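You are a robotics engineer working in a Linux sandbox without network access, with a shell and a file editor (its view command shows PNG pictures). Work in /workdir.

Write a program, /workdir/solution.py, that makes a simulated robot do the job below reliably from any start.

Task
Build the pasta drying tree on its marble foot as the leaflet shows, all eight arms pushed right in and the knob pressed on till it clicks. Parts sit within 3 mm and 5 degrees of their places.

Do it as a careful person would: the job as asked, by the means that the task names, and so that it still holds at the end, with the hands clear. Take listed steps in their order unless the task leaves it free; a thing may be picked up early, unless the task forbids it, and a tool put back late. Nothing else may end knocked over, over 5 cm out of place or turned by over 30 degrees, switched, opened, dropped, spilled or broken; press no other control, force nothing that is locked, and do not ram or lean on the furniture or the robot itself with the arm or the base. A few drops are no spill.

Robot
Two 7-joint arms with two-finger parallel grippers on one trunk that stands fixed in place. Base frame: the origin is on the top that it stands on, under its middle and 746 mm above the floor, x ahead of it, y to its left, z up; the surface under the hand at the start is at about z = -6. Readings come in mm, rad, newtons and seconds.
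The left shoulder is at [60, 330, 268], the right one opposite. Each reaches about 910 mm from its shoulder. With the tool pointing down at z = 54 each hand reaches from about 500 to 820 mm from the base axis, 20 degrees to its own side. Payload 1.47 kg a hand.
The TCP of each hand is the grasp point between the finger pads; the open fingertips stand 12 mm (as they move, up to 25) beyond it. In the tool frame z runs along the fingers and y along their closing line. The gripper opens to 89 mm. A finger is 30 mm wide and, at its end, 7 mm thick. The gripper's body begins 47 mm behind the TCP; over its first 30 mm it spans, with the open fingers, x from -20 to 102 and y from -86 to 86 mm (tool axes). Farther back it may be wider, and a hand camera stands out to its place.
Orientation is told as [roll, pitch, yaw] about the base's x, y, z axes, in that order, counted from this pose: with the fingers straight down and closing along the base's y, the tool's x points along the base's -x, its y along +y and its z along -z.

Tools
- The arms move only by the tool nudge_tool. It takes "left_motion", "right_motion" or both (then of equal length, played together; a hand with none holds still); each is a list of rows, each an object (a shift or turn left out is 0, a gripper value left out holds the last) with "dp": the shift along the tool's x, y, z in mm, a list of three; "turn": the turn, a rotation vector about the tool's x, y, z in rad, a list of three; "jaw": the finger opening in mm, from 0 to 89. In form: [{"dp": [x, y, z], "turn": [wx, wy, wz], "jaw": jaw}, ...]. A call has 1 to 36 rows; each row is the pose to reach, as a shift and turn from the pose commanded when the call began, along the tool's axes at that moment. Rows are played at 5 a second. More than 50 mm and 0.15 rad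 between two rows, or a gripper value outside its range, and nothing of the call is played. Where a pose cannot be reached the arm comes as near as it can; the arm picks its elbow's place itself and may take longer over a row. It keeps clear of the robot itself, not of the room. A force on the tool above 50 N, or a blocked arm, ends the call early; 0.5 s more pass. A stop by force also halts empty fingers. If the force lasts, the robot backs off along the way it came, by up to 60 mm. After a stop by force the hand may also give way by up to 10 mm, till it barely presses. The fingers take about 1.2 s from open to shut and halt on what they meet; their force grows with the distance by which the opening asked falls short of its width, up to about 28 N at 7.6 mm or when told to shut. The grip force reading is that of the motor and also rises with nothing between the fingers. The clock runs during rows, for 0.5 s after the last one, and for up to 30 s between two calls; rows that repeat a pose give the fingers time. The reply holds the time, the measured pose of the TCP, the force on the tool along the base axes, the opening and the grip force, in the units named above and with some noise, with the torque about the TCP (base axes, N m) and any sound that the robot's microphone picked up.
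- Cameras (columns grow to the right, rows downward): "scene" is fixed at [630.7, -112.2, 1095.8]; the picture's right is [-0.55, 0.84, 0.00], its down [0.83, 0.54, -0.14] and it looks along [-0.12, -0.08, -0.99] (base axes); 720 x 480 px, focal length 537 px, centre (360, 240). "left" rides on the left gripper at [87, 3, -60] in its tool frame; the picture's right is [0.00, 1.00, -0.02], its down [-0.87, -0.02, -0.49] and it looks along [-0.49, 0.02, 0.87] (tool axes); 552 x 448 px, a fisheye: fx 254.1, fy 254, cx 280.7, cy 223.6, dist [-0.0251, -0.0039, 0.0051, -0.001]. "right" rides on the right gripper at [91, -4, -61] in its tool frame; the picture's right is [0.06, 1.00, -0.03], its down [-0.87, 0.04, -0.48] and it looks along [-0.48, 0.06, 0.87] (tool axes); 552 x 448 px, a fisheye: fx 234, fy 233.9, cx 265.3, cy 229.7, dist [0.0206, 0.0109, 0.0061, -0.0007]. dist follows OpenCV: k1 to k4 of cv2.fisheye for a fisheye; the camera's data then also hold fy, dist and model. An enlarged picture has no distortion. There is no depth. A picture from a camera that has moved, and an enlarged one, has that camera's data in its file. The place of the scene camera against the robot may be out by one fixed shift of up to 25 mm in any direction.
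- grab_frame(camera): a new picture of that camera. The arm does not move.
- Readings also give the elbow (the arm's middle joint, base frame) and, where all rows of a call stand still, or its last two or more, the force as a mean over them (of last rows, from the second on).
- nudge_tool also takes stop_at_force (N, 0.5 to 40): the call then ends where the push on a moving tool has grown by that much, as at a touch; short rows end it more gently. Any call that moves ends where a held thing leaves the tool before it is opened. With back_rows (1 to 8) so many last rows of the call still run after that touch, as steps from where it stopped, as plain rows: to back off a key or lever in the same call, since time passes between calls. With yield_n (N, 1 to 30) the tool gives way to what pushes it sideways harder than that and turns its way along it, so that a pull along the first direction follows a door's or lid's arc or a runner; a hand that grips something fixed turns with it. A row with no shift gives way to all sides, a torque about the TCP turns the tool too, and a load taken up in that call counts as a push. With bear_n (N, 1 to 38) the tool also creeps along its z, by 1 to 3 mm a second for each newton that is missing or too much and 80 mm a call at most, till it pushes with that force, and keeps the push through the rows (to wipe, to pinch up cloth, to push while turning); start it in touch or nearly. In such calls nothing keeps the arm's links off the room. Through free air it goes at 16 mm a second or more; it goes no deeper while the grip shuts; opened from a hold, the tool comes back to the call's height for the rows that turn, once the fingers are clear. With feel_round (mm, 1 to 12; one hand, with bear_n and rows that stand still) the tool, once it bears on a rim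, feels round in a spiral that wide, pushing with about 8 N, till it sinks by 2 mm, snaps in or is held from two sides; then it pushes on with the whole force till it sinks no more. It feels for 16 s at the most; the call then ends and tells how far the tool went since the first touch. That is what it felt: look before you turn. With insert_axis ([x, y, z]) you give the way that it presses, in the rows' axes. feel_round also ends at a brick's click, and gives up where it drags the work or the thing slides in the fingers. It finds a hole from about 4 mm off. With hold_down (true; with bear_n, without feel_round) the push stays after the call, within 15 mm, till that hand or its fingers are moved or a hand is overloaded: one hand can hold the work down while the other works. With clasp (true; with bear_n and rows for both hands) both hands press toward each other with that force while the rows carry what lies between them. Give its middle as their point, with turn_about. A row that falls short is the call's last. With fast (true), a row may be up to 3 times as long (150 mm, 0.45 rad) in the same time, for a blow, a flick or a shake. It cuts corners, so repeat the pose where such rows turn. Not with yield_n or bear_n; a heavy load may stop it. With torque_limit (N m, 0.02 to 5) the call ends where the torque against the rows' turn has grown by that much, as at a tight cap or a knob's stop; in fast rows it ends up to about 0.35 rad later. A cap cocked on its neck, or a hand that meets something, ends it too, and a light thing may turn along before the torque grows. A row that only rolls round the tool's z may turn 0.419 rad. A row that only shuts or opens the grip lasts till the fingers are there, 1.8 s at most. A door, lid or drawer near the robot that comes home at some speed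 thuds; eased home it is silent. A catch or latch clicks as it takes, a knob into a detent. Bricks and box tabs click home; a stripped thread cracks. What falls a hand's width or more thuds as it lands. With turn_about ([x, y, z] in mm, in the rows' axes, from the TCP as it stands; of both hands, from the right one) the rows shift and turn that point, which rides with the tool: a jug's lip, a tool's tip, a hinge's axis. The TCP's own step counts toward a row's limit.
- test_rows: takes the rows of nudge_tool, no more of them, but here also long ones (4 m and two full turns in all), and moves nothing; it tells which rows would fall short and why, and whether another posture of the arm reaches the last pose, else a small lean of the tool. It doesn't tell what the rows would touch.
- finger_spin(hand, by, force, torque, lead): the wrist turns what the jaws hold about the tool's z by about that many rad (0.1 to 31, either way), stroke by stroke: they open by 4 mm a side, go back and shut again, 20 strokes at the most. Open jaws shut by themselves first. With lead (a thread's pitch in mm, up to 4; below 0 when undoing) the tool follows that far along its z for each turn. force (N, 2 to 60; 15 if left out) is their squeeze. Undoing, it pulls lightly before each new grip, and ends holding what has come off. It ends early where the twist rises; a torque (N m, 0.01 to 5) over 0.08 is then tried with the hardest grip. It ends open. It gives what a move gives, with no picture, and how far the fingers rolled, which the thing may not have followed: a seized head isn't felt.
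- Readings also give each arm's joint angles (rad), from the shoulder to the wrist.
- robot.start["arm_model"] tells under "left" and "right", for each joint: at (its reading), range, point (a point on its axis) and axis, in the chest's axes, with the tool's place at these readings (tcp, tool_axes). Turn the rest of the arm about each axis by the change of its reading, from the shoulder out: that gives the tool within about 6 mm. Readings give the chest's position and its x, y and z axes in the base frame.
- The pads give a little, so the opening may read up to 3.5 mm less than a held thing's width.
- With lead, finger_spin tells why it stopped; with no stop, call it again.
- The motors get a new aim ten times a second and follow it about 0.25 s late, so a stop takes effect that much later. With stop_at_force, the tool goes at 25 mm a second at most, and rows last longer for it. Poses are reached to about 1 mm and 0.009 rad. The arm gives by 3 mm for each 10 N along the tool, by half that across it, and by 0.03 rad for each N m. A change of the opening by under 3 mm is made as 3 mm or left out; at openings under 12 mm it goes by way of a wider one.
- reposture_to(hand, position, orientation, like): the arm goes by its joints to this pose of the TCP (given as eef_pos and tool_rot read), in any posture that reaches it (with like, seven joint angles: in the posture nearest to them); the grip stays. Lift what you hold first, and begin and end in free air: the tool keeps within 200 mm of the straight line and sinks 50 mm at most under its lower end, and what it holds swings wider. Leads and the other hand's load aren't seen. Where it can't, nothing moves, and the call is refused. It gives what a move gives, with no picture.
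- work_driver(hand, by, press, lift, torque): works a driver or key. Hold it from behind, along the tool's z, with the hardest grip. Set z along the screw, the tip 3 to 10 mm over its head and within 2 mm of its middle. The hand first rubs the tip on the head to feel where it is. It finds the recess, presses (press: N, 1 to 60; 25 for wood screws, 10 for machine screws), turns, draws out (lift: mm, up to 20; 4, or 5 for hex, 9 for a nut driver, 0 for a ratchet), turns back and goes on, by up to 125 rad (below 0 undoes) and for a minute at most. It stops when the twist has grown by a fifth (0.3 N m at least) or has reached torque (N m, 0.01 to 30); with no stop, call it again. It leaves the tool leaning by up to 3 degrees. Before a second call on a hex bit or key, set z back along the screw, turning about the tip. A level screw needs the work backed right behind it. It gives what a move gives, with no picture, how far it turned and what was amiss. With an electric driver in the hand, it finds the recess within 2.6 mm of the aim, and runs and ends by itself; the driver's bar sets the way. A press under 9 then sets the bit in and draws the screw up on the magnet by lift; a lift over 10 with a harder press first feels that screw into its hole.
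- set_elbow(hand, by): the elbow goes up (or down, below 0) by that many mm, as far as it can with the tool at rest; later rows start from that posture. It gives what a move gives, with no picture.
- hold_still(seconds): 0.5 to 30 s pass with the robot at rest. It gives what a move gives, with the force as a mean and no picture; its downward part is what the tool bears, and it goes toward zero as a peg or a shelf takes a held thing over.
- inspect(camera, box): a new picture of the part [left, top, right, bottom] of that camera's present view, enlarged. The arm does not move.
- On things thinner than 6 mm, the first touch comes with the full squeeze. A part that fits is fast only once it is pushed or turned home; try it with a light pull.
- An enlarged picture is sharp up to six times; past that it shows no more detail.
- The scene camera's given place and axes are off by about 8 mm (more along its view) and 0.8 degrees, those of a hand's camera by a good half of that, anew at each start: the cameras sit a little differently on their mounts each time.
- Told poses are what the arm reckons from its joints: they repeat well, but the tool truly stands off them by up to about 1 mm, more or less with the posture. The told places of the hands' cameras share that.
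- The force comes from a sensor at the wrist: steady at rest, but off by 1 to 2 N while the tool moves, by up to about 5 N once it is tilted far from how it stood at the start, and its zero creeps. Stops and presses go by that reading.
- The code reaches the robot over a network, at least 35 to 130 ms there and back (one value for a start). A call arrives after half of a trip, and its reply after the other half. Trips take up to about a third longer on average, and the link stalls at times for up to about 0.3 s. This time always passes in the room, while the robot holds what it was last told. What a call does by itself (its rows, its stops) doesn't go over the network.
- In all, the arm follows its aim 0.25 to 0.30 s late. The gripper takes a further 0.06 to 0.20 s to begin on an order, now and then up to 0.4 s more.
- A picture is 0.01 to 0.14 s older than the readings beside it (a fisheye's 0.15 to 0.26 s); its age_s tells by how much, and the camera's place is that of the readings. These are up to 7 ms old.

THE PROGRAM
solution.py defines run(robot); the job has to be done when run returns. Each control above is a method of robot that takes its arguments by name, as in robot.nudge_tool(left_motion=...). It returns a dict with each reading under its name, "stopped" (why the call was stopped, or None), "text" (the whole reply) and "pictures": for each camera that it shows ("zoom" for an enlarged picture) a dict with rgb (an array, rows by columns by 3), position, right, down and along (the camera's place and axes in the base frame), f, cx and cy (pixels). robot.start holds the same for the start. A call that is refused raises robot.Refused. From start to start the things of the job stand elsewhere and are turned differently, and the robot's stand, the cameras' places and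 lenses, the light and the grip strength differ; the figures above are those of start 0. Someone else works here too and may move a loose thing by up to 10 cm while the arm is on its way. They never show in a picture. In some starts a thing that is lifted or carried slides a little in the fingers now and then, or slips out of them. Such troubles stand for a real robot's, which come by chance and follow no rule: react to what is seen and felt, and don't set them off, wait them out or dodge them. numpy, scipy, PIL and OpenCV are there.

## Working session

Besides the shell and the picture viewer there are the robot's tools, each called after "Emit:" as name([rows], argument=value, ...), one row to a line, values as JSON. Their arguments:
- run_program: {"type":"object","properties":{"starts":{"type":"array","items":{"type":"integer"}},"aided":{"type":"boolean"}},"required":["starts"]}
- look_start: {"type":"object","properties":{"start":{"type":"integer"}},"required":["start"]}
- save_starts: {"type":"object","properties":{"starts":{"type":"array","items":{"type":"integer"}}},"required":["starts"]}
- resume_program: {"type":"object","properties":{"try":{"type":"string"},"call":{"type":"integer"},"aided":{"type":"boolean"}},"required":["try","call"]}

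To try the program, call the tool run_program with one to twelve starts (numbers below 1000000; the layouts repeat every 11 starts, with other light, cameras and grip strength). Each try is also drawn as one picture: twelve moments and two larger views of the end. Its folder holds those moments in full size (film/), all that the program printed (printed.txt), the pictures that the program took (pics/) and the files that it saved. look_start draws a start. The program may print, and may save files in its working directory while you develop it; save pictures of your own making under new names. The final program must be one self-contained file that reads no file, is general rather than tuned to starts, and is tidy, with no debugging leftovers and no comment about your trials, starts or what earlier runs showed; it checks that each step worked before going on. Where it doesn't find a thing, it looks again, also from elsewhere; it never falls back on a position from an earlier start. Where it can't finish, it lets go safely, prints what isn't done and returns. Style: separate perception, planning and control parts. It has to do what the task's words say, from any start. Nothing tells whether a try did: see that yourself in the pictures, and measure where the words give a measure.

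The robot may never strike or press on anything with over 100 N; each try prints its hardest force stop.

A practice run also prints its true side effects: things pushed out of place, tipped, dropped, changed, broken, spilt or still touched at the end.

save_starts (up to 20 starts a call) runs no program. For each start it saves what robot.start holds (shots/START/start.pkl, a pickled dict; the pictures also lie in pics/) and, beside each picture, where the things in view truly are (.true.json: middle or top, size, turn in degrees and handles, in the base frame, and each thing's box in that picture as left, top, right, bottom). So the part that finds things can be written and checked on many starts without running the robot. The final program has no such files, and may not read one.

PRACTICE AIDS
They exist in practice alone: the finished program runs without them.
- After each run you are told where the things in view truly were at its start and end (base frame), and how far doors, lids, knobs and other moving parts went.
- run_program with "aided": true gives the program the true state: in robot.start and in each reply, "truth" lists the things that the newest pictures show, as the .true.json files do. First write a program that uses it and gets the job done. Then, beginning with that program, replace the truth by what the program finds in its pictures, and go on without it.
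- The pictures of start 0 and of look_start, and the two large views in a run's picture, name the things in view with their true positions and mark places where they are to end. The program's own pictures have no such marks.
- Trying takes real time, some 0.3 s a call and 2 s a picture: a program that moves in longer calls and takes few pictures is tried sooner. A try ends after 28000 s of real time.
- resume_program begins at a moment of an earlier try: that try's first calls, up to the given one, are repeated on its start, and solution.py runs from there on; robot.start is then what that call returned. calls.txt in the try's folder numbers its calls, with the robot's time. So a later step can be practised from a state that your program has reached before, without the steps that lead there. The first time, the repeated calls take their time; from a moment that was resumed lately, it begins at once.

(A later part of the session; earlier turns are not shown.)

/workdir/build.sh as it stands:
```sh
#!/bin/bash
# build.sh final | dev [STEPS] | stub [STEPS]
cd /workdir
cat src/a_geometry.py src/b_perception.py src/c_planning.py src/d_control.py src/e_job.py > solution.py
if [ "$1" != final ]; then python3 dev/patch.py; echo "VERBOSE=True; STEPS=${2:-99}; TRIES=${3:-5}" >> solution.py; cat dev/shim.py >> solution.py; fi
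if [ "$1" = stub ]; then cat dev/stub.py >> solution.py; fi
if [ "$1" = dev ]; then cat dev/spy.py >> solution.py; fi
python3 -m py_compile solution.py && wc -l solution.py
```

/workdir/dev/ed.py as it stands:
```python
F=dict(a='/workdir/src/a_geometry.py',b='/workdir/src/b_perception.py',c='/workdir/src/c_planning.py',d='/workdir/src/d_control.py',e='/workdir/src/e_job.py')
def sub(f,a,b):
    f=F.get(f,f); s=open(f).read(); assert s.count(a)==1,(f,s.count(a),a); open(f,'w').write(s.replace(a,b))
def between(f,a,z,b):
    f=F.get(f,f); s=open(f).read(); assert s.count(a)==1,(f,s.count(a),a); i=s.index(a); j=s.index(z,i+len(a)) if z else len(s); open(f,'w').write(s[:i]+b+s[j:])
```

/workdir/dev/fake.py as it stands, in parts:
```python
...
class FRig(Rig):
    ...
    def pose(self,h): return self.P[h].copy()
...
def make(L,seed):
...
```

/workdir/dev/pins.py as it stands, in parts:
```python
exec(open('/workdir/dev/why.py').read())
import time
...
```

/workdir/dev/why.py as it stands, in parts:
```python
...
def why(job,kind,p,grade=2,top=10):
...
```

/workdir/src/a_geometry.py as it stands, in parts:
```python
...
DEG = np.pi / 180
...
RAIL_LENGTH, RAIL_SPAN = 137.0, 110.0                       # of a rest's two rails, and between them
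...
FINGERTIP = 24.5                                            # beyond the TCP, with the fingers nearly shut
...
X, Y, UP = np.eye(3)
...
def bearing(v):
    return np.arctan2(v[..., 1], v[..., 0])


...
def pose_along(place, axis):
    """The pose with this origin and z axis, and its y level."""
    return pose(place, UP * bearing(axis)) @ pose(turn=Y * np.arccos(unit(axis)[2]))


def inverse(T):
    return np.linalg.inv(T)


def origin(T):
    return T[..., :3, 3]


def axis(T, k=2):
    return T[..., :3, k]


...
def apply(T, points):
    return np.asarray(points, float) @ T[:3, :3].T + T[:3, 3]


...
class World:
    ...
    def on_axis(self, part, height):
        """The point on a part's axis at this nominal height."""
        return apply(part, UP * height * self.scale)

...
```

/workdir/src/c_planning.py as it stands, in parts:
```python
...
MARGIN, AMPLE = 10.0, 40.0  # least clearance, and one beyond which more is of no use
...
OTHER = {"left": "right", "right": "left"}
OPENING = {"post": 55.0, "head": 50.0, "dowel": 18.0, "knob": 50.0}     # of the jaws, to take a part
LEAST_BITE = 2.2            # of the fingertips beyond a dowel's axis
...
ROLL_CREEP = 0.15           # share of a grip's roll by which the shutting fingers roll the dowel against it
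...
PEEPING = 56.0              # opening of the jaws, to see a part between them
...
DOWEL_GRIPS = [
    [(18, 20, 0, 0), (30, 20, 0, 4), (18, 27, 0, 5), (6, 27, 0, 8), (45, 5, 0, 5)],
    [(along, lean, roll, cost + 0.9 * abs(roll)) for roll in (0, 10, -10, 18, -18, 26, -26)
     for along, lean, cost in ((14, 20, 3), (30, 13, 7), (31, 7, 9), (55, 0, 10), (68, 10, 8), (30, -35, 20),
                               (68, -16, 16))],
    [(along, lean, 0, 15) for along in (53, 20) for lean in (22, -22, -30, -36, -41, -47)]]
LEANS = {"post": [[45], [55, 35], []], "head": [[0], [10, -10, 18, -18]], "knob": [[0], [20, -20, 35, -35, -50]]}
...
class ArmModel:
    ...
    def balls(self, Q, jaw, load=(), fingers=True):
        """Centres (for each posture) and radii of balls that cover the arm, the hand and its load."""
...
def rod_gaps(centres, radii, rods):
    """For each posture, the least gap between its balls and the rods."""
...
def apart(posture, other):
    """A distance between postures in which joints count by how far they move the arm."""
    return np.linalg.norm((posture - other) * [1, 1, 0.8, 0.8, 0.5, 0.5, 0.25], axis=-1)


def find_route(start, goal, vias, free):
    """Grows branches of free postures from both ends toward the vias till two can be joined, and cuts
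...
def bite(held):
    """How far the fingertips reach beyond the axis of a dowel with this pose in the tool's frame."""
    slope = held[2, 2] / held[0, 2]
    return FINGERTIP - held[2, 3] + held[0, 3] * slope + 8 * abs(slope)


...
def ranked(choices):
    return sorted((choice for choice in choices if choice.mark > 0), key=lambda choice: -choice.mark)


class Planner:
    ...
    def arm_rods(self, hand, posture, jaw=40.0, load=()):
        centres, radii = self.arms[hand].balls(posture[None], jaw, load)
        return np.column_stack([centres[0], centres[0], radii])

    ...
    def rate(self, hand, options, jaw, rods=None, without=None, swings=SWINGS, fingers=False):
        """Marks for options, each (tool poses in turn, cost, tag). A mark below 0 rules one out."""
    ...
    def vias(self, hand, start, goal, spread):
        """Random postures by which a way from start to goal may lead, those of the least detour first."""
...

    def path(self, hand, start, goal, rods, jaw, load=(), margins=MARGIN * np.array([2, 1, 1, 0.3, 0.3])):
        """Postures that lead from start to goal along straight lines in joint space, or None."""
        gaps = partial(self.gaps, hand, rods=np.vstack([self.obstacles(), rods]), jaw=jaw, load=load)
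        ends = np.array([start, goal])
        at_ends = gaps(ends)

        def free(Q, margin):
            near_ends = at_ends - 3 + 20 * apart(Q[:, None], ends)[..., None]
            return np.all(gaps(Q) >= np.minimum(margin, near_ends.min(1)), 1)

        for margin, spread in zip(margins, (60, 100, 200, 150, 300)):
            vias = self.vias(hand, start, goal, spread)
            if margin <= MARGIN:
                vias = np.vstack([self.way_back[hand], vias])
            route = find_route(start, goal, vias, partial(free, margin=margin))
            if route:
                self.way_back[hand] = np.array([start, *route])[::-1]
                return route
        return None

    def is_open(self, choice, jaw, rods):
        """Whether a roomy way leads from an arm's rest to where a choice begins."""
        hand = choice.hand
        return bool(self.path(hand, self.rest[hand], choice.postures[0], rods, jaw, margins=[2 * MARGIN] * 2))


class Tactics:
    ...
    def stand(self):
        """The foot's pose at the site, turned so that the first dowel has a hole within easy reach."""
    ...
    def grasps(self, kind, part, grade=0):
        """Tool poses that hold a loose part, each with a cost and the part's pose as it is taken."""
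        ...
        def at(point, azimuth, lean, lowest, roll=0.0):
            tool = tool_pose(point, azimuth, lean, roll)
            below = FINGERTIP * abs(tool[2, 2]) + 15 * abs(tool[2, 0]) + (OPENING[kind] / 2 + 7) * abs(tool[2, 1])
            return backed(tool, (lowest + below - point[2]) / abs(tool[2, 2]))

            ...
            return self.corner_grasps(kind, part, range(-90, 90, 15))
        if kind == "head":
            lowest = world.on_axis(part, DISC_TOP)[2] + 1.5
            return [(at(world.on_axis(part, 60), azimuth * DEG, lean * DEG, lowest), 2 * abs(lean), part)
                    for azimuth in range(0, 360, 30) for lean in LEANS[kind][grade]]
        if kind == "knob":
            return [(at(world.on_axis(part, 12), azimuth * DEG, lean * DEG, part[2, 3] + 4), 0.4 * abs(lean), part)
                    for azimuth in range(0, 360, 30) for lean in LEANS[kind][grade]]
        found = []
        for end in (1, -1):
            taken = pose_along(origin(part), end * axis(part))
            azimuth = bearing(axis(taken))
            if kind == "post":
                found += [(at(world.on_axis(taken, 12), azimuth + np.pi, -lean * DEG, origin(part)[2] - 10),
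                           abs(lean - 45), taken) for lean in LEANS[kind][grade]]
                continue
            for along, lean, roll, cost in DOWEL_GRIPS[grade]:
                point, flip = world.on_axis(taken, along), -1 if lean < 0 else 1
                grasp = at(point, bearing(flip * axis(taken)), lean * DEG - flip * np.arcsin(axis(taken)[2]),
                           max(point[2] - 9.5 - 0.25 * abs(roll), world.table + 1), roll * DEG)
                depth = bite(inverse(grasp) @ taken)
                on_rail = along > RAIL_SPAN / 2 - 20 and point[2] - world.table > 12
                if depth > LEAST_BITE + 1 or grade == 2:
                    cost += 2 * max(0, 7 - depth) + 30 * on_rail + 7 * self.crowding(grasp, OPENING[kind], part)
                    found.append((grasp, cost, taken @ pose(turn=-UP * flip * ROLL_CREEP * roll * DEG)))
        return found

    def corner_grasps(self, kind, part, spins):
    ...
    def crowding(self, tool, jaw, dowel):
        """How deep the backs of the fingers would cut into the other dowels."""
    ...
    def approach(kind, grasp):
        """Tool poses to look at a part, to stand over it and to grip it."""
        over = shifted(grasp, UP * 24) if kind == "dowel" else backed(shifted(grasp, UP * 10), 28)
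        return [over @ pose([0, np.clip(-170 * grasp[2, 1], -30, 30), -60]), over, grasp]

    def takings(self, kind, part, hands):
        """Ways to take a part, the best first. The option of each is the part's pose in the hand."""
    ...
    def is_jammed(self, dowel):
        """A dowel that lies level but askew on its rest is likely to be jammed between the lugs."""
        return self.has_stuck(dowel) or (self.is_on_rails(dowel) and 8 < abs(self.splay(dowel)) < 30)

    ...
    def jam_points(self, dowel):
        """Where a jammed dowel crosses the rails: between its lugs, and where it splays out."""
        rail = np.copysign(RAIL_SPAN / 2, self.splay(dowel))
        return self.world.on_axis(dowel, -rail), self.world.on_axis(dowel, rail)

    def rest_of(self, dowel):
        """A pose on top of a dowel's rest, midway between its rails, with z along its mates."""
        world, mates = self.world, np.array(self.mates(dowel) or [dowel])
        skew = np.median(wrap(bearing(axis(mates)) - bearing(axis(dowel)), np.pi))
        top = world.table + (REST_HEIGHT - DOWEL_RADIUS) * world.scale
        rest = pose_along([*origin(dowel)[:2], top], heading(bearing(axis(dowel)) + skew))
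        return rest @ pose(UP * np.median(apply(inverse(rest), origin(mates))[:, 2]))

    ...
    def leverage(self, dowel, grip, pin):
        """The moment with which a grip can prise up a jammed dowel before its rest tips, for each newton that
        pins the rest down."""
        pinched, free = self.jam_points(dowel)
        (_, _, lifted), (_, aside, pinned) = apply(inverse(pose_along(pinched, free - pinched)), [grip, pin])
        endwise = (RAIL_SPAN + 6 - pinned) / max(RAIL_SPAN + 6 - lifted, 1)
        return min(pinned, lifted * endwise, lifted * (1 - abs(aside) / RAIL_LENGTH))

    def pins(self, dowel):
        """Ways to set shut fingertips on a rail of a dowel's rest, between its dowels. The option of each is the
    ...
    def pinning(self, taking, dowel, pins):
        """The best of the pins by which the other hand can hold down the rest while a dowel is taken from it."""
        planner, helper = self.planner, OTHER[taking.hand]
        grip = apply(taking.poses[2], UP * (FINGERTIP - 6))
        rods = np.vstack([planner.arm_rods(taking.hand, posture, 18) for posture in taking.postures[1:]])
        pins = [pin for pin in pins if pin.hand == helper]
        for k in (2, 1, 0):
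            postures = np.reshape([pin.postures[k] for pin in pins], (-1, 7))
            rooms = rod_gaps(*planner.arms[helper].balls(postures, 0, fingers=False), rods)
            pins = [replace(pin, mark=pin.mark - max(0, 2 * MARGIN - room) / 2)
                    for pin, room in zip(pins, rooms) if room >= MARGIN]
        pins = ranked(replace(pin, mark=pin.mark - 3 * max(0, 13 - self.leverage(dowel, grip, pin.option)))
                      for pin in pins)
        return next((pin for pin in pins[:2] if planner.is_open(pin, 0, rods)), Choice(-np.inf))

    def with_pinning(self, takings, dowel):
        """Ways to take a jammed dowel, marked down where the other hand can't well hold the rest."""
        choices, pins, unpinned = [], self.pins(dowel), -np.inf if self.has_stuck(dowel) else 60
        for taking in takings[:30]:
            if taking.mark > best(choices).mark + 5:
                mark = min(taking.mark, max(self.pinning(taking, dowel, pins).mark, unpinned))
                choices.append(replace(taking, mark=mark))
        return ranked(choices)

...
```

```bash
cd /workdir && export OMP_NUM_THREADS=1 OPENBLAS_NUM_THREADS=1 && ./build.sh final && cat dev/why.py | head -40 && timeout 500 python3 -m cProfile -o /tmp/p.prof dev/pins.py 10 1; python3 -c "
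import pstats
p=pstats.Stats('/tmp/p.prof'); p.sort_stats('cumtime').print_stats(25)" | cut -c1-150 | tail -32
```

```text
2408 solution.py
import sys
_s=open('/workdir/dev/fake.py').read(); _s=_s[:_s.index("    return job\n")+15]; exec(_s)
def scene(L,filled=7):
    job=make(L,1); w=job.world; T=job.tactics
    w.stand=T.stand(); w.foot=w.stand; w.post_stands=True; w.loose['post']=[]
    w.head=w.foot@pose(UP*140*w.scale); w.loose['head']=[]; w.filled=set(range(filled)); return job
def why(job,kind,p,grade=2,top=10):
    w,T,pl=job.world,job.tactics,job.planner; S=Sight.__new__(Sight); S.world=w
    w.loose[kind]=[p]; w.outline=w.outline+[k[:2] for k in S.bounds(kind,p,-5)]; out=[]
    for g,c,t in T.grasps(kind,p,grade):
        P=np.array(T.approach(kind,g))
        for h in OTHER:
            arm=job.arms[h]; rods=np.vstack([pl.obstacles(kind),pl.parked(OTHER[h])]); res=[]
            for sw in SWINGS:
                Q,ok=arm.solve(P[:1],sw); G=[]; oks=[ok[0]]; notes=[]
                for k in range(3):
                    if k: Q,ok=arm.follow(P[k:k+1],Q); oks.append(ok[0])
                    jaw=OPENING[kind] if k else PEEPING
                    G.append(np.r_[pl.gaps(h,Q,rods,jaw,fingers=False)[0],130*arm.freedom(Q)])
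                    C,R=arm.balls(Q,jaw,(),False); o=np.linalg.norm(C[0,WRIST_BALL:,None]-C[0,None,:UPPER_ARM_BALLS],axis=-1)-R[WRIST_BALL:,None]-R[:UPPER_ARM_BALLS]
                    i,j=np.unravel_index(o.argmin(),o.shape); notes.append((int(i)+WRIST_BALL-len(ARM_BALLS),int(j)))
                G=np.array(G)
                if all(oks): res.append((G.min(),h,sw,int(apply(inverse(t)@g,UP*18)[2]),int(np.degrees(np.arcsin(-g[2,0]))),int(bearing(axis(g,0))/DEG),np.clip(G.min(0),-99,99).astype(int).tolist(),G.argmin(0).tolist(),notes[G[:,0].argmin()]))
            out+=sorted(res,reverse=True)[:1]
    for o in sorted(out,reverse=True)[:top]: print(*o[1:])
L 10 s0.96 t477 574 l 111/111 g23 7/10 pin[95, 116] 0/0 c0.0 lev4 | r 102/102 g82 13/10 pin[3, 26] -43/16 c0.0 lev3 | r 84/84 g82 12/26 pin[0, 28] -25/0 c0.2 lev0 | l 91/111 g23 7/10 pin[101, 76] 0/0 c0.0 lev4

   Ordered by: cumulative time
   List reduced from 2637 to 25 due to restriction <25>

   ncalls  tottime  percall  cumtime  percall filename:lineno(function)
    538/1    0.009    0.000  479.001  479.001 {built-in method builtins.exec}
        1    0.003    0.003  479.001  479.001 dev/pins.py:1(<module>)
55206/22322    0.029    0.000  475.009    0.021 {built-in method builtins.sorted}
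        4    0.000    0.000  473.910  118.478 /workdir/src/c_planning.py:586(taking)
       34    0.001    0.000  473.360   13.922 /workdir/src/c_planning.py:593(<genexpr>)
        8    0.008    0.001  473.359   59.170 /workdir/src/c_planning.py:547(takings)
       17    0.007    0.000  472.108   27.771 /workdir/src/c_planning.py:698(with_pinning)
      124    0.045    0.000  463.959    3.742 /workdir/src/c_planning.py:683(pinning)
  239/207    0.000    0.000  461.017    2.227 {built-in method builtins.next}
      164    0.000    0.000  461.015    2.811 /workdir/src/c_planning.py:696(<genexpr>)
      143    0.001    0.000  461.015    3.224 /workdir/src/c_planning.py:381(is_open)
      143    0.050    0.000  461.014    3.224 /workdir/src/c_planning.py:361(path)
      249    0.607    0.002  459.586    1.846 /workdir/src/c_planning.py:174(find_route)
   136876    2.509    0.000  438.843    0.003 /workdir/src/c_planning.py:367(free)
   138289   28.751    0.000  434.485    0.003 /workdir/src/c_planning.py:302(gaps)
   138661  201.104    0.001  240.881    0.002 /workdir/src/c_planning.py:151(rod_gaps)
    68161    0.503    0.000  192.254    0.003 /workdir/src/c_planning.py:183(grown)
  3854267   92.624    0.000   92.624    0.000 {method 'reduce' of 'numpy.ufunc' objects}
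   138289    5.101    0.000   74.908    0.001 /workdir/src/c_planning.py:293(room_gaps)
   276579   38.871    0.000   68.952    0.000 /workdir/src/c_planning.py:163(beyond_hull)
   139702    8.773    0.000   51.292    0.000 /workdir/src/c_planning.py:134(balls)
   449979    0.221    0.000   25.506    0.000 {method 'max' of 'numpy.ndarray' objects}
```

```bash
cd /workdir && export OMP_NUM_THREADS=1 OPENBLAS_NUM_THREADS=1 && cat > dev/pins2.py <<'E'
exec(open('/workdir/dev/why.py').read())
import time
L=int(sys.argv[1]); job=make(L,int(sys.argv[2])); w=job.world; T=job.tactics; pl=job.planner
w.stand=T.stand(); w.foot=w.stand; w.post_stands=True; w.loose['post']=[]
w.head=w.foot@pose(UP*140*w.scale); w.loose['head']=[]
print('foot',origin(w.foot).round(),'s',w.scale)
for d in w.loose['dowel']: print(origin(d).round(),round(bearing(axis(d))/DEG),T.is_jammed(d))
an=lambda P:'%d/%d az%d'%(round(np.degrees(np.arcsin(-P[2,0]))),round(np.degrees(np.arcsin(P[2,1]))),bearing(axis(P,0))/DEG)
for d in [d for d in w.loose['dowel'] if T.is_jammed(d)]:
    A,B=T.jam_points(d); F=inverse(pose_along(A,B-A)); print('A',A.round(),'B',B.round())
    t0=time.time(); pins=T.pins(d); print(len(pins),time.time()-t0)
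    ch=[]
    for grade in (0,1):
        options = [(T.approach('dowel', g), c, inverse(g) @ t) for g,c,t in T.grasps('dowel', d, grade)]
        ch+=[c for h in OTHER for c in pl.rate(h,options,[PEEPING,18,18],without='dowel')]
    for t in ranked(ch)[:int(sys.argv[3])]:
        G=t.poses[2]; helper=OTHER[t.hand]
        grip = apply(G, UP * (FINGERTIP - 6))
        rods = np.vstack([pl.arm_rods(t.hand, posture, 18) for posture in t.postures[1:]])
        ps = [pin for pin in pins if pin.hand == helper]
        for k in (2, 1, 0):
            postures = np.reshape([pin.postures[k] for pin in ps], (-1, 7))
            rooms = rod_gaps(*pl.arms[helper].balls(postures, 0, fingers=False), rods) if ps else []
            ps = [replace(pin, mark=pin.mark - max(0, 2 * MARGIN - room) / 2) for pin, room in zip(ps, rooms) if room >= MARGIN]
        ps = ranked(replace(pin, mark=pin.mark - 3 * max(0, 13 - T.leverage(d, grip, pin.option))) for pin in ps)
        print(t.hand,'%.0f'%t.mark,'g%.0f'%apply(F,grip)[2],an(G),len(ps),'rest gap %.0f'%rod_gaps(*pl.arms[helper].balls(pl.rest[helper][None],0),rods)[0])
        for c in ps[:2]:
            P=c.poses[2]; t0=time.time(); o=pl.is_open(c,0,rods)
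            print('      %.0f'%c.mark,apply(F,c.option)[[2,1]].round(),an(P),'lev%.0f'%T.leverage(d,grip,c.option),o,'%.1f'%(time.time()-t0),'apart %.2f'%apart(c.postures[0],pl.rest[helper]),c.postures[0].round(1))
E
timeout 550 python3 dev/pins2.py 10 0 14
```

```text
foot [ 349. -126.   19.] s 0.9647058823529412
[216.  84.  10.] 16 False
[228.  46.  10.] 16 False
[212. 125.  10.] 16 False
[192. 162.  10.] 16 False
[ 544. -181.   10.] 17 True
[ 560. -227.   10.] 24 False
[ 577. -264.   10.] 26 False
[ 600. -297.   10.] 25 False
A [ 595. -166.   10.] B [ 493. -196.   10.]
574 0.38086509704589844
right 131 g23 7/0 az16 4 rest gap 400
      86 [107.  32.] -45/0 az24 lev2 False 3.9 apart 2.15 [ 1.2  1.   0.   0.9 -0.8  1.4  1.9]
      80 [107.  32.] -45/0 az24 lev2 False 4.5 apart 2.37 [ 1.5  1.  -0.6  0.9 -0.3  1.3  1.7]
right 125 g39 20/0 az16 2 rest gap 398
      90 [101.  76.] -43/16 az40 lev8 False 3.9 apart 2.04 [ 1.2  0.9  0.   1.1 -0.9  1.1  2.2]
      85 [101.  76.] -43/16 az40 lev8 False 3.4 apart 2.32 [ 1.6  0.9 -0.6  1.2 -0.4  1.   2. ]
right 122 g23 7/-10 az17 0 rest gap 398
right 122 g23 7/10 az15 4 rest gap 382
      87 [107.  32.] -45/0 az24 lev2 False 4.4 apart 2.15 [ 1.2  1.   0.   0.9 -0.8  1.4  1.9]
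      82 [107.  32.] -45/0 az24 lev2 False 4.4 apart 2.37 [ 1.5  1.  -0.6  0.9 -0.3  1.3  1.7]
left 121 g23 7/10 az15 128 rest gap 174
      111 [ 95. 116.] 0/0 az24 lev4 True 0.0 apart 0.52 [ 0.1  0.1  0.   2.1  0.   1.  -0.4]
      111 [101.  76.] 0/0 az-65 lev4 True 0.0 apart 0.61 [0.1 0.  0.  2.1 0.  1.  1.3]
right 121 g24 13/0 az16 3 rest gap 399
      85 [107.  32.] -45/0 az24 lev2 False 4.5 apart 2.15 [ 1.2  1.   0.   0.9 -0.8  1.4  1.9]
      79 [101.  76.] -43/16 az40 lev4 False 4.9 apart 2.04 [ 1.2  0.9  0.   1.1 -0.9  1.1  2.2]
right 120 g35 20/0 az16 2 rest gap 397
      85 [101.  76.] -43/16 az40 lev7 False 4.4 apart 2.04 [ 1.2  0.9  0.   1.1 -0.9  1.1  2.2]
      81 [101.  76.] -43/16 az40 lev7 False 4.4 apart 2.32 [ 1.6  0.9 -0.6  1.2 -0.4  1.   2. ]
right 118 g39 20/-10 az20 2 rest gap 398
      90 [101.  76.] -43/16 az40 lev8 False 5.3 apart 2.04 [ 1.2  0.9  0.   1.1 -0.9  1.1  2.2]
      84 [101.  76.] -43/16 az40 lev8 False 4.8 apart 2.32 [ 1.6  0.9 -0.6  1.2 -0.4  1.   2. ]
right 116 g83 7/10 az-164 3 rest gap 414
      98 [ 2. 17.] -43/16 az-49 lev2 True 0.0 apart 1.38 [ 0.6  0.5  0.   1.7  1.2  0.6 -1.4]
      94 [ 2. 17.] -43/16 az-49 lev2 True 0.4 apart 1.80 [ 1.   0.6 -0.6  1.7  1.5  0.9 -1.4]
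right 115 g67 19/18 az-169 12 rest gap 413
      98 [ 2. 17.] -43/16 az-49 lev2 True 0.0 apart 1.38 [ 0.6  0.5  0.   1.7  1.2  0.6 -1.4]
      94 [ 2. 17.] -43/16 az-49 lev2 True 0.2 apart 1.80 [ 1.   0.6 -0.6  1.7  1.5  0.9 -1.4]
right 115 g24 13/-10 az18 3 rest gap 398
      85 [107.  32.] -45/0 az24 lev2 False 4.2 apart 2.15 [ 1.2  1.   0.   0.9 -0.8  1.4  1.9]
      79 [101.  76.] -43/16 az40 lev4 False 4.4 apart 2.04 [ 1.2  0.9  0.   1.1 -0.9  1.1  2.2]
right 114 g23 7/-18 az18 0 rest gap 397
right 113 g23 7/18 az14 4 rest gap 364
      87 [107.  32.] -45/0 az24 lev2 False 4.3 apart 2.15 [ 1.2  1.   0.   0.9 -0.8  1.4  1.9]
      82 [107.  32.] -45/0 az24 lev2 False 4.4 apart 2.37 [ 1.5  1.  -0.6  0.9 -0.3  1.3  1.7]
right 113 g82 13/10 az-165 8 rest gap 416
      102 [ 2. 17.] -43/16 az-49 lev2 True 0.0 apart 1.38 [ 0.6  0.5  0.   1.7  1.2  0.6 -1.4]
      98 [ 2. 17.] -43/16 az-49 lev2 True 0.2 apart 1.80 [ 1.   0.6 -0.6  1.7  1.5  0.9 -1.4]
```

```bash
cd /workdir && export OMP_NUM_THREADS=1 OPENBLAS_NUM_THREADS=1 && cat > /tmp/e1.py <<'E'
import sys; sys.path.insert(0,'dev')
from ed import *
sub('c','''     for along, lean, cost in ((14, 20, 3), (30, 13, 7), (31, 7, 9), (55, 0, 10), (68, 10, 8), (30, -35, 20),
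                               (68, -16, 16))],''','''     for along, lean, cost in ((14, 20, 3), (30, 13, 7), (31, 7, 9), (21, 7, 11), (55, 0, 10), (68, 10, 8),
                               (30, -35, 20), (68, -16, 16))],''')
sub('c','''        found = []
        for end in (1, -1):
            taken = pose_along(origin(part), end * axis(part))
            azimuth = bearing(axis(taken))
            if kind == "post":
                found += [(at(world.on_axis(taken, 12), azimuth + np.pi, -lean * DEG, origin(part)[2] - 10),
                           abs(lean - 45), taken) for lean in LEANS[kind][grade]]
                continue
            for along, lean, roll, cost in DOWEL_GRIPS[grade]:
                point, flip = world.on_axis(taken, along), -1 if lean < 0 else 1
                grasp = at(point, bearing(flip * axis(taken)), lean * DEG - flip * np.arcsin(axis(taken)[2]),
                           max(point[2] - 9.5 - 0.25 * abs(roll), world.table + 1), roll * DEG)
                depth = bite(inverse(grasp) @ taken)
                on_rail = along > RAIL_SPAN / 2 - 20 and point[2] - world.table > 12
                if depth > LEAST_BITE + 1 or grade == 2:
                    cost += 2 * max(0, 7 - depth) + 30 * on_rail + 7 * self.crowding(grasp, OPENING[kind], part)
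                    found.append((grasp, cost, taken @ pose(turn=-UP * flip * ROLL_CREEP * roll * DEG)))
        return found
''','''        either_way = [pose_along(origin(part), end * axis(part)) for end in (1, -1)]
        if kind == "post":
            return [(at(world.on_axis(taken, 12), bearing(-axis(taken)), -lean * DEG, origin(part)[2] - 10),
                     abs(lean - 45), taken) for taken in either_way for lean in LEANS[kind][grade]]
        found, onto_rest = [], inverse(self.rest_of(part))
        for taken, (along, lean, roll, cost) in itertools.product(either_way, DOWEL_GRIPS[grade]):
            point, flip = world.on_axis(taken, along), -1 if lean < 0 else 1
            grasp = at(point, bearing(flip * axis(taken)), lean * DEG - flip * np.arcsin(axis(taken)[2]),
                       max(point[2] - 9.5 - 0.25 * abs(roll), world.table + 1), roll * DEG)
            depth = bite(inverse(grasp) @ taken)
            over_rail = abs(apply(onto_rest, point)[2]) + 23 - world.scale * RAIL_SPAN / 2
            if depth > LEAST_BITE + 1 or grade == 2:
                cost += 2 * max(0, 7 - depth) + 7 * self.crowding(grasp, OPENING[kind], part)
                cost += np.clip(4 * over_rail, 0, 30) * (point[2] - world.table > 12)
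                found.append((grasp, cost, taken @ pose(turn=-UP * flip * ROLL_CREEP * roll * DEG)))
        return found
''')
sub('c','''    def path(self, hand, start, goal, rods, jaw, load=(), margins=MARGIN * np.array([2, 1, 1, 0.3, 0.3])):
        """Postures that lead from start to goal along straight lines in joint space, or None."""''','''    def path(self, hand, start, goal, rods, jaw, load=(), margins=MARGIN * np.array([2, 1, 1, 0.3, 0.3]), tries=None):
        """Postures that lead from start to goal along straight lines in joint space, or None."""''')
sub('c','route = find_route(start, goal, vias, partial(free, margin=margin))','route = find_route(start, goal, vias[:tries], partial(free, margin=margin))')
sub('c','''    def is_open(self, choice, jaw, rods):
        """Whether a roomy way leads from an arm's rest to where a choice begins."""
        hand = choice.hand
        return bool(self.path(hand, self.rest[hand], choice.postures[0], rods, jaw, margins=[2 * MARGIN] * 2))''','''    def is_open(self, choice, jaw, rods, tries=None):
        """Whether a roomy way leads from an arm's rest to where a choice begins."""
        hand = choice.hand
        return bool(self.path(hand, self.rest[hand], choice.postures[0], rods, jaw, (), [2 * MARGIN] * 2, tries))''')
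sub('c','if planner.is_open(pin, 0, rods)), Choice','if planner.is_open(pin, 0, rods, 20)), Choice')
sub('c','for taking in takings[:30]:','for taking in takings[:40]:')
E
python3 /tmp/e1.py && ./build.sh final && (timeout 550 python3 dev/pins.py 10 4 > /tmp/o10.txt & timeout 550 python3 dev/pins.py 1,9 4 > /tmp/o1.txt; wait; cat /tmp/o10.txt /tmp/o1.txt)
```

```text
2406 solution.py
L 10 s0.96 t99 574 r 102/102 g82 13/10 pin[3, 26] -43/16 c0.0 lev3 | r 84/84 g82 12/26 pin[0, 28] -25/0 c0.2 lev0 | r 78/78 g67 19/18 pin[-3, 70] -43/16 c0.0 lev-3 | r 77/77 g119 10/18 pin[1, 22] 0/16 c0.0 lev1
L 10 s0.95 t79 579 r 102/102 g81 12/18 pin[3, 27] -43/16 c0.0 lev3 | r 87/87 g66 18/26 pin[4, 30] -24/16 c0.3 lev4 | r 83/83 g117 10/18 pin[-3, 71] -43/16 c0.0 lev-3 | r 60/60 g82 6/26 pin[3, 27] -43/16 c0.0 lev3
L 10 s0.97 t99 572 r 102/102 g82 13/10 pin[3, 25] -43/16 c0.0 lev3 | r 80/80 g67 18/26 pin[-3, 69] -43/16 c0.0 lev-3 | r 83/89 g119 10/18 pin[14, 19] -21/-32 c0.0 lev14 | r 64/64 g83 6/26 pin[4, 28] -24/16 c0.9 lev4
L 10 s1.01 t34 494 l 116/116 g34 7/10 pin[100, 111] 0/-16 c0.0 lev7 | r 101/101 g86 12/18 pin[3, 26] -43/16 c0.0 lev3 | l 93/113 g34 6/26 pin[106, 72] 0/-16 c0.0 lev4 | r 81/81 g86 6/26 pin[1, 26] -45/0 c0.0 lev1
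L 1 s0.96 t74 915 l 131/132 g45 27/0 pin[87, 78] 13/-32 c0.0 lev19 | r 121/121 g82 13/-10 pin[83, 118] -43/16 c0.0 lev11 | l 114/114 g39 20/-10 pin[94, 33] 13/-32 c0.0 lev11 | r 108/124 g67 19/-18 pin[89, 76] -45/0 c0.0 lev30
L 1 s0.97 t82 917 l 124/124 g46 27/0 pin[98, 85] -43/-16 c0.0 lev12 | r 122/122 g84 7/-10 pin[86, 118] -43/16 c0.0 lev12 | l 110/110 g39 20/-10 pin[97, 33] 13/-32 c0.0 lev10 | l 100/100 g24 20/0 pin[104, 32] 0/-32 c0.0 lev3
L 1 s0.99 t77 906 r 124/124 g84 13/-10 pin[89, 117] -43/16 c0.0 lev12 | l 119/119 g47 27/0 pin[101, 84] -43/-16 c0.0 lev10 | l 105/105 g40 20/-10 pin[100, 33] 13/-32 c0.0 lev8 | l 101/101 g73 20/0 pin[14, 20] 13/32 c0.0 lev14
L 1 s0.93 t68 955 l 131/131 g44 27/0 pin[86, 77] 13/-32 c0.0 lev18 | r 120/120 g79 13/-10 pin[82, 118] -43/16 c0.0 lev11 | l 114/114 g38 20/-10 pin[93, 33] 13/-32 c0.0 lev11 | r 107/124 g65 19/-18 pin[89, 75] -45/0 c0.0 lev29
L 9 s1.05 t17 431 l 125/137 g65 27/0 pin[93, -96] 13/-32 c0.0 lev20 | l 120/120 g90 20/0 pin[102, -91] -43/-16 c0.0 lev30 | l 97/97 g73 20/-10 pin[104, -96] 0/-32 c0.0 lev21 | l 87/87 g90 20/0 pin[104, -91] -45/0 c0.0 lev30
L 9 s1.04 t41 424 l 125/137 g65 27/0 pin[91, -94] 13/-32 c0.0 lev20 | l 120/122 g89 20/0 pin[100, -89] -43/-16 c0.0 lev31 | l 97/109 g72 20/10 pin[90, -94] -24/16 c0.0 lev23 | l 90/95 g89 20/0 pin[102, -95] 0/-32 c0.0 lev27
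L 9 s1.01 t20 431 l 124/137 g63 27/0 pin[90, -95] 13/-32 c0.0 lev19 | l 117/122 g87 20/0 pin[100, -90] -43/-16 c0.0 lev29 | l 97/97 g70 20/-10 pin[101, -95] 0/-32 c0.0 lev21 | l 87/90 g87 20/0 pin[102, -91] -45/0 c0.0 lev29
L 9 s0.97 t18 433 l 124/137 g61 27/0 pin[85, -97] 13/-32 c0.0 lev18 | l 112/122 g83 20/0 pin[94, -92] -43/-16 c0.0 lev27 | l 94/107 g61 27/0 pin[96, -97] 0/-32 c0.0 lev18 | r 87/87 g83 7/-10 pin[87, -98] -43/16 c0.0 lev24
```

```bash
cd /workdir && sed -n 400,765p src/e_job.py
```

```text
            return
        choice, home = self.bring("head")
        hand = choice.hand
        post = world.foot @ pose(UP * (POST_LENGTH / 2 - TENON_LENGTH) * world.scale)
        rig.reach(hand, choice.poses[0] @ pose(-X * 50))
        change = self.see(hand, "post", post, 20) @ inverse(post)
        for offset, twist in itertools.product(PECKS, (0, choice.option)):
            self.check_hold()
            goal = change @ shifted(turned(home, origin(home), twist), offset)
            if self.lower(goal, 0, TENON_LENGTH * world.scale, 6) < 6:
                break
            rig.reach(hand, shifted(rig.aim[hand], UP * 12), step=10)
        else:
            raise Setback("the head won't go onto the post")
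        rig.move(hand, goal @ inverse(self.load.held), free=False)
        world.head = change @ world.foot @ pose(UP * (POST_LENGTH - 2 * TENON_LENGTH) * world.scale)
        self.let_go(hand, OPENING["head"], shifted(rig.aim[hand], UP * 55))
        self.see_head(hand)

    def free_knob(self):
        """Moves the knob aside if the tree's arms would keep the hands from it."""
        if not self.load:
            self.need("knob")
            if self.tactics.knob_is_handy(self.world.loose["knob"][0]):
                return
            self.take("knob", self.world.loose["knob"][0])
        self.put_down()

    def turn_tree(self, angle):
        """Turns the whole tree on the table by one of its arms, and keeps it from wandering off its site."""
        rig, world = self.rig, self.world
        if not angle:
            return
        choice = self.tactics.turning(angle, [hand for hand in OTHER if not self.carried(hand)])
        hand = self.begin(choice, "turn the tree", jaw=PEEPING)
        self.see_head(hand)
        grip, lag = self.tactics.root_grip(*choice.option), np.sign(angle) * TURN_LAG
        homeward = np.clip(origin(world.stand) - origin(world.head), -15, 15) * [1, 1, 0]
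        self.grasp(hand, "dowel", grip)
        way = [shifted(turned(rig.aim[hand], origin(world.head), share * (angle + lag)), share * homeward)
               for share in np.linspace(0, 1, 9)[1:]]
        rig.move(hand, *way, step=6, free=False)
        world.head = turned(rig.pose(hand), origin(rig.pose(hand)), -lag) @ inverse(grip) @ world.head
        self.let_go(hand, PEEPING, shifted(rig.aim[hand], UP * 50))
        self.see_head(hand)

    def fetch_dowel(self):
        """Takes a dowel, unless one is in hand, with the tree turned so that a hole is within easy reach."""
        if not self.load:
            self.need("dowel", 8 - len(self.world.filled))
            angle, hand, dowel = self.tactics.next_arm()
            self.turn_tree(angle)
            self.take("dowel", dowel, [hand])
        self.check_hold()
        self.turn_tree(self.tactics.turn_for(self.load.hand, self.load.held))

    def fit_arm(self, count):
        """Sees to it that so many arms are home."""
        rig, world = self.rig, self.world
        if self.proud is not None:
            ways = [self.tactics.fitting(hand, self.proud) for hand in OTHER]
        elif len(world.filled) >= count:
            return
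        else:
            self.fetch_dowel()
            ways = [self.tactics.fitting(self.load.hand, hole, self.load.held) for hole in self.tactics.open_holes()]
        fit, hold = max(ways, key=lambda pair: pair[0].mark)
        hand = self.begin(fit, "bring the dowel to a hole")
        holder = self.hold_head(hold)
        if self.proud is None:
            self.enter_dowel(hand, holder, fit.option)
        self.press_dowel(hand, holder, fit.option)
        self.let_go(holder, OPENING["head"], shifted(rig.aim[holder], UP * 55))

    def hold_head(self, hold):
        holder = self.begin(hold, "hold the head", jaw=OPENING["head"], alone=False)
        self.see_head(holder)
        grip = self.tactics.neck_grip(bearing(axis(hold.poses[0], 0)))
        self.rig.reach(holder, shifted(grip, UP * 28))
        self.grasp(holder, "head", grip)
        return holder

    def sight_dowel(self, hand, holder, hole):
        """Sees the head and the carried dowel with the same camera, that of the hand that holds the head."""
        rig, world, load = self.rig, self.world, self.load
        self.check_hold()
        self.see_head(holder)
        ahead = world.seat(hole) @ pose(UP * (HOLE_DEPTH * world.scale + 14))
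        rig.reach(hand, ahead @ inverse(load.held), step=12)
        self.check_load()
        if not self.fit_load(self.look(holder, self.sight.bounds("dowel", ahead, 14, held=True)), (CHECKED, HELD)):
            raise Setback("the dowel is not to be seen in the fingers")

    def enter_dowel(self, hand, holder, hole):
        """Starts the carried dowel in its hole, firmly enough to stay there, and lets go of it."""
        rig, world = self.rig, self.world
        for offset in PECKS:
            self.sight_dowel(hand, holder, hole)
            mouth = world.seat(hole) @ pose(UP * HOLE_DEPTH * world.scale)
            depth = partial(self.depth, mouth, origin(rig.pose(holder)))
            self.aim_load(mouth @ pose(offset + UP * 4), -DOWEL_LENGTH / 2)
            clear = shifted(rig.aim[hand], 10 * axis(mouth))
            went, tight = self.feed(axis(mouth), depth)
            if went > 5:
                break
            rig.reach(hand, clear, step=5)
        else:
            raise Setback("the dowel won't go into its hole")
        if self.load.rolled or not tight:
            dowel = rig.aim[hand] @ self.load.held
            self.roll_tight(dowel @ pose(UP * origin(inverse(dowel) @ mouth)), depth)
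        world.filled.add(hole)
        self.proud = hole
        self.let_go(hand, 26, shifted(rig.aim[hand], 45 * axis(mouth)))

    def depth(self, mouth, anchor):
        """How far the carried dowel is past the mouth of its hole, which moves as the holder does from its anchor."""
        rig, load = self.rig, self.load
        give = origin(rig.pose(OTHER[load.hand])) - anchor
        return (origin(mouth) + give - origin(rig.pose(load.hand) @ load.held)) @ axis(mouth)

    def feed(self, out, depth):
        """Moves the dowel on, yielding sideways, till it meets a firm resistance. Tells how deep it went, and
        whether it met any."""
        rig, hand = self.rig, self.load.hand
        idle, shift = rig.force(hand), -10 * out
        for _ in range(8):
            rig.reach(hand, shifted(rig.aim[hand], shift), step=2, free=False)
            self.check_load()
            push = rig.force(hand) - idle
            force, went = push @ out, depth()
            if force > 13 or went > 14 or (force > 6 and went < 4):
                break
            shift = np.clip((push - force * out) / 4, -1, 1) - np.clip((15 - force) / 2, 2, 5) * out
        rig.reach(hand, shifted(rig.aim[hand], out * force / 2), step=3, free=False)
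        return went, force > 4

    def roll_tight(self, mouth, depth):
        """Rolls the dowel in the mouth of its hole to where it fits tightest, and feeds it in so."""
        load = self.load
        rolls = self.tactics.rolls(load.hand, self.rig.postures(), mouth, load.held)
        slack, tightest = self.feel_fit(mouth, depth, rolls)
        now = roll_of(load.held)
        tightest = np.clip(wrap(now + tightest, np.pi / 2), -MOST_ROLL, MOST_ROLL) - now
        if np.abs(rolls - tightest).min() < ROLL_STEP:
            self.roll_load(mouth, tightest)
            if self.feed(axis(mouth), depth)[1]:
                return
        self.roll_load(mouth, slack, UP * 17)
        load.held, load.rolled = load.held @ pose(turn=-UP * tightest), False
        raise Setback("the dowel is slack in its hole the way it is held")

    def feel_fit(self, mouth, depth, rolls):
        """Tries the dowel lightly at one roll after another till it changes from slack to tight or back.
        Tells a roll at which it is slack, and the one at which it should be tightest."""
        tight = []
        for roll in rolls:
            self.roll_load(mouth, roll)
            start = depth()
            self.roll_load(mouth, roll, -UP * 11)
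            tight.append(depth() - start < 7)
            if tight[-1] != tight[0]:
                edge, beyond = roll - np.sign(roll) * ROLL_STEP / 2, np.sign(roll) * TIGHT_ROLL
                return (0.0, edge + beyond) if tight[-1] else (roll, edge - beyond)
        return 0.0, rolls.mean() + (0 if tight[0] else np.pi / 4)

    def roll_load(self, mouth, roll, then=(0, 0, 0)):
        """Rolls the carried dowel with its tip just within the mouth of a hole, and then shifts it in its own axes."""
        rig, load = self.rig, self.load
        now = turn_of(inverse(mouth) @ rig.aim[load.hand] @ load.held)[2]
        way = [mouth @ pose(-UP * 3, UP * angle) for angle in np.linspace(now, roll, 4)]
        way.append(way[-1] @ pose(then))
        rig.reach(load.hand, *[dowel @ inverse(load.held) for dowel in way], step=3, free=False)
        self.check_load()

    def press_dowel(self, hand, holder, hole):
        """Pushes a started dowel home by its end, against the hand on the neck."""
        rig, world = self.rig, self.world
        seat = world.seat(hole)
        behind = self.tactics.push_pose(seat @ pose(UP * (HOLE_DEPTH * world.scale + 2)))
        rig.reach(hand, behind)
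        rig.grip(hand, 0)
        rest = origin(rig.aim[holder])
        for _ in range(3):
            short = self.push_end(hand, holder, seat)
            rig.move_both({hand: origin(behind) - origin(rig.aim[hand]), holder: rest - origin(rig.aim[holder])}, 5)
            if short < 0.5:
                break
        rig.reach(hand, shifted(rig.aim[hand], UP * 50))
        if short >= 0.5:
            raise Setback("the dowel won't go right in")
        self.proud = None
        if short == -np.inf:
            world.filled.remove(hole)
            self.lose("dowel", origin(seat))
            raise Setback("the dowel has fallen out of its hole")

    def push_end(self, hand, holder, seat):
        """Pushes harder and harder. The holder keeps its place; the pusher yields so as not to bend the
        dowel, which would jam. Tells how far short of home it stopped: -inf if there was nothing to push."""
        rig, out = self.rig, axis(seat)
        idle, idle_moment, holder_idle = rig.force(hand), rig.moment(hand), rig.force(holder)
        anchor, root = origin(rig.pose(holder)), self.world.on_axis(seat, DOWEL_ROOT)
        length = np.linalg.norm(origin(self.tactics.push_pose(seat)) - root)
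        shifts, hard_at = {hand: -20 * out, holder: 4 * out}, []
        for _ in range(18):
            if not rig.move_both(shifts, int(np.linalg.norm(shifts[hand]) / 4) + 1):
                break
            push, give = rig.force(hand) - idle, anchor - origin(rig.pose(holder))
            lever = origin(rig.pose(hand)) + give - root
            bending = 1000 * (rig.moment(hand) - idle_moment) + np.cross(lever, push)
            sideways = np.cross(bending, lever) / (lever @ lever)
            force, short = push @ out, np.linalg.norm(lever) - length
            if short < -6 and force < 3:
                return -np.inf
            hard_at = hard_at + [short] if force > SEATING_FORCE - 8 else []
            if len(hard_at) > 2 and force > SEATING_FORCE and short < 0.5 and hard_at[-3] - short < 0.7:
                return short
            advance = np.clip((SEATING_FORCE + 4 - force) / 2, -2, 7)
            give[2] = np.clip((rig.force(holder) - holder_idle)[2] / 6, -1, 1)
            shifts = {hand: (give @ out - advance) * out + np.clip((2.5 if short > 0 else 1) * sideways, -3, 3),
                      holder: give + 0.25 * advance * unit(out * [1, 1, 0])}
        return np.inf

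    def true_arms(self):
        """Sets every arm straight, and once more those that then stand askew when seen from above."""
        for _ in range(3):
            while self.crooked:
                choice = handiest(self.tactics.turnings(self.crooked, [0, 0.2, -0.2]), self.rig.postures())
                if choice.mark > 0:
                    self.true_arm(choice)
                self.crooked.remove(choice.option[0])
            crown = self.world.on_axis(self.world.head, HOLE_HEIGHT)
            choices = [choice for hand in OTHER for choice in self.tactics.vantages(hand, crown, 380)]
            if choices:
                hand = self.begin(handiest(choices, self.rig.postures()), "look at the arms", jaw=89)
                tips = [self.world.on_axis(self.world.seat(hole), DOWEL_LENGTH / 2 + 15) for hole in range(8)]
                self.crooked = self.sight.crooked_arms(self.look(hand, np.array(tips)))
            if not self.crooked:
                return

    def true_arm(self, choice):
        """Pivots a dowel from one end of the sideways play in its hole to the other, and then to the middle."""
        rig = self.rig
        hand = self.begin(choice, "set an arm straight", jaw=PEEPING)
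        self.see_head(hand)
        self.grasp(hand, "dowel", self.tactics.root_grip(*choice.option))
        start = rig.aim[hand]
        stops = self.feel_play(hand, PIVOT_TORQUE)
        rig.move(hand, turned(start, origin(self.world.head), stops[0] - 1.6 * DOWEL_PLAY), step=2, free=False)
        self.let_go(hand, PEEPING, shifted(rig.aim[hand], UP * 50))

    def feel_play(self, hand, torque):
        """Turns a hand round the head's axis, one way and then the other. Tells at which angles it met the torque."""
        rig, start, stops = self.rig, self.rig.aim[hand], []
        for angle in (17 * DEG, -20 * DEG):
            rig.twist(hand, origin(self.world.head), angle, torque)
            stops.append(turn_of(rig.pose(hand) @ inverse(start))[2])
        return stops

    def set_knob(self):
        rig, world = self.rig, self.world
        if self.knob_sits:
            return
        choice, home = self.bring("knob")
        hand = choice.hand
        self.see_head(hand)
        home = shifted(home, world.on_axis(world.head, NECK_TOP) - origin(home))
        for offset in PECKS @ choice.poses[0][:3, :3].T:
            self.check_hold()
            if self.lower(shifted(home, offset), 0, (PEG_TOP - NECK_TOP) * world.scale, 4) < 7:
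                break
            rig.reach(hand, shifted(rig.aim[hand], UP * 20), step=10)
        else:
            raise Setback("the knob won't go onto its peg")
        self.knob_sits, self.knob_clicked = True, rig.heard("snap", "click")
        self.let_go(hand, OPENING["knob"], shifted(rig.aim[hand], UP * 45))

    def press_knob(self):
        """Presses on the knob with the shut fingertips, harder and harder, till it has clicked."""
        rig = self.rig
        choice = self.tactics.from_above(NECK_TOP + KNOB_HEIGHT, 0, rig.postures())
        hand, top = self.begin(choice, "press the knob", jaw=0), choice.poses[1]
        rig.reach(hand, shifted(top, UP * 10), step=10)
        idle, sink = rig.force(hand), 12
        for _ in range(12):
            astray = (origin(top) - origin(rig.pose(hand))) * [1, 1, 0]
            rig.move(hand, shifted(rig.aim[hand], astray - UP * sink), step=3, free=False)
            force = (rig.force(hand) - idle)[2]
            self.knob_clicked |= rig.heard("snap", "click")
            if force > (20 if self.knob_clicked else SEATING_FORCE):
                break
            sink = np.clip((SEATING_FORCE + 3 - force) / 3, 1, 4)
        rig.reach(hand, choice.poses[0], step=10)
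        if not self.knob_clicked:
            raise Setback("the knob has not clicked")

    def square_head(self):
        """Turns the head to the middle of the play that the post has in it and in the foot."""
        rig = self.rig
        choice = self.tactics.from_above(DISC_TOP + 2, OPENING["head"], rig.postures())
        hand = self.begin(choice, "turn the head", jaw=OPENING["head"])
        self.grasp(hand, "head", choice.poses[1])
        start = rig.aim[hand]
        stops = self.feel_play(hand, PIVOT_TORQUE / 2)
        rig.move(hand, turned(start, origin(self.world.head), np.mean(stops)), step=2, free=False)
        self.let_go(hand, OPENING["head"], shifted(rig.aim[hand], UP * 65))

    def clear_hands(self):
        for hand in OTHER:
            self.park(hand)

    # ---- setbacks

    def draw_back(self):
        """Empty hands let go of what they steady, and both hands rise."""
        rig = self.rig
        if self.load:
            with suppress(Setback):
                self.check_load()
        for hand in OTHER:
            if not self.carried(hand) and 3 < rig.opening(hand) < 80 and rig.reading[f"{hand}_grasp_force"] > 8:
                rig.grip(hand, rig.opening(hand) + 9)
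            if rig.pose(hand)[2, 3] < HEADROOM:
                rig.move(hand, shifted(rig.aim[hand], UP * 25), backed(shifted(rig.aim[hand], UP * 25), 35), step=10)

    def attempt(self, step, tries=24):
        """Tries a step till it has worked. A fit or a plan that comes to nothing counts as a setback, too."""
        for count in range(1, tries + 1):
            try:
                if count > 1:
                    self.draw_back()
                if self.tree_missed:
                    self.tree_missed = False
                    self.find_tree()
                if self.load and count % 3 == 0:
                    self.put_down()
                step()
                return True
            except (Setback, ArithmeticError, LookupError, ValueError, cv2.error) as trouble:
                print(f"Setback: {trouble}.")
        return False

    def steps(self):
        return ([("raising the hands", self.get_ready), ("finding the foot", self.measure_foot),
                 ("finding the parts", self.find_parts), ("the post", self.set_post), ("the head", self.set_head),
                 ("laying the knob ready", self.free_knob)]
                + [(f"arm {count}", partial(self.fit_arm, count)) for count in range(1, 9)]
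                + [("setting the arms straight", self.true_arms), ("the knob", self.set_knob),
                   ("pressing the knob on", self.press_knob), ("squaring the head", self.square_head)])

    def leave(self):
        if self.load:
            self.put_down()
        self.clear_hands()


def run(robot):
    job = Job(robot)
    steps = job.steps()
    while steps and job.attempt(steps[0][1]):
        steps.pop(0)
    if steps:
        print("Not done:", ", ".join(name for name, _ in steps))
        job.attempt(job.draw_back)
    job.attempt(job.leave)
```

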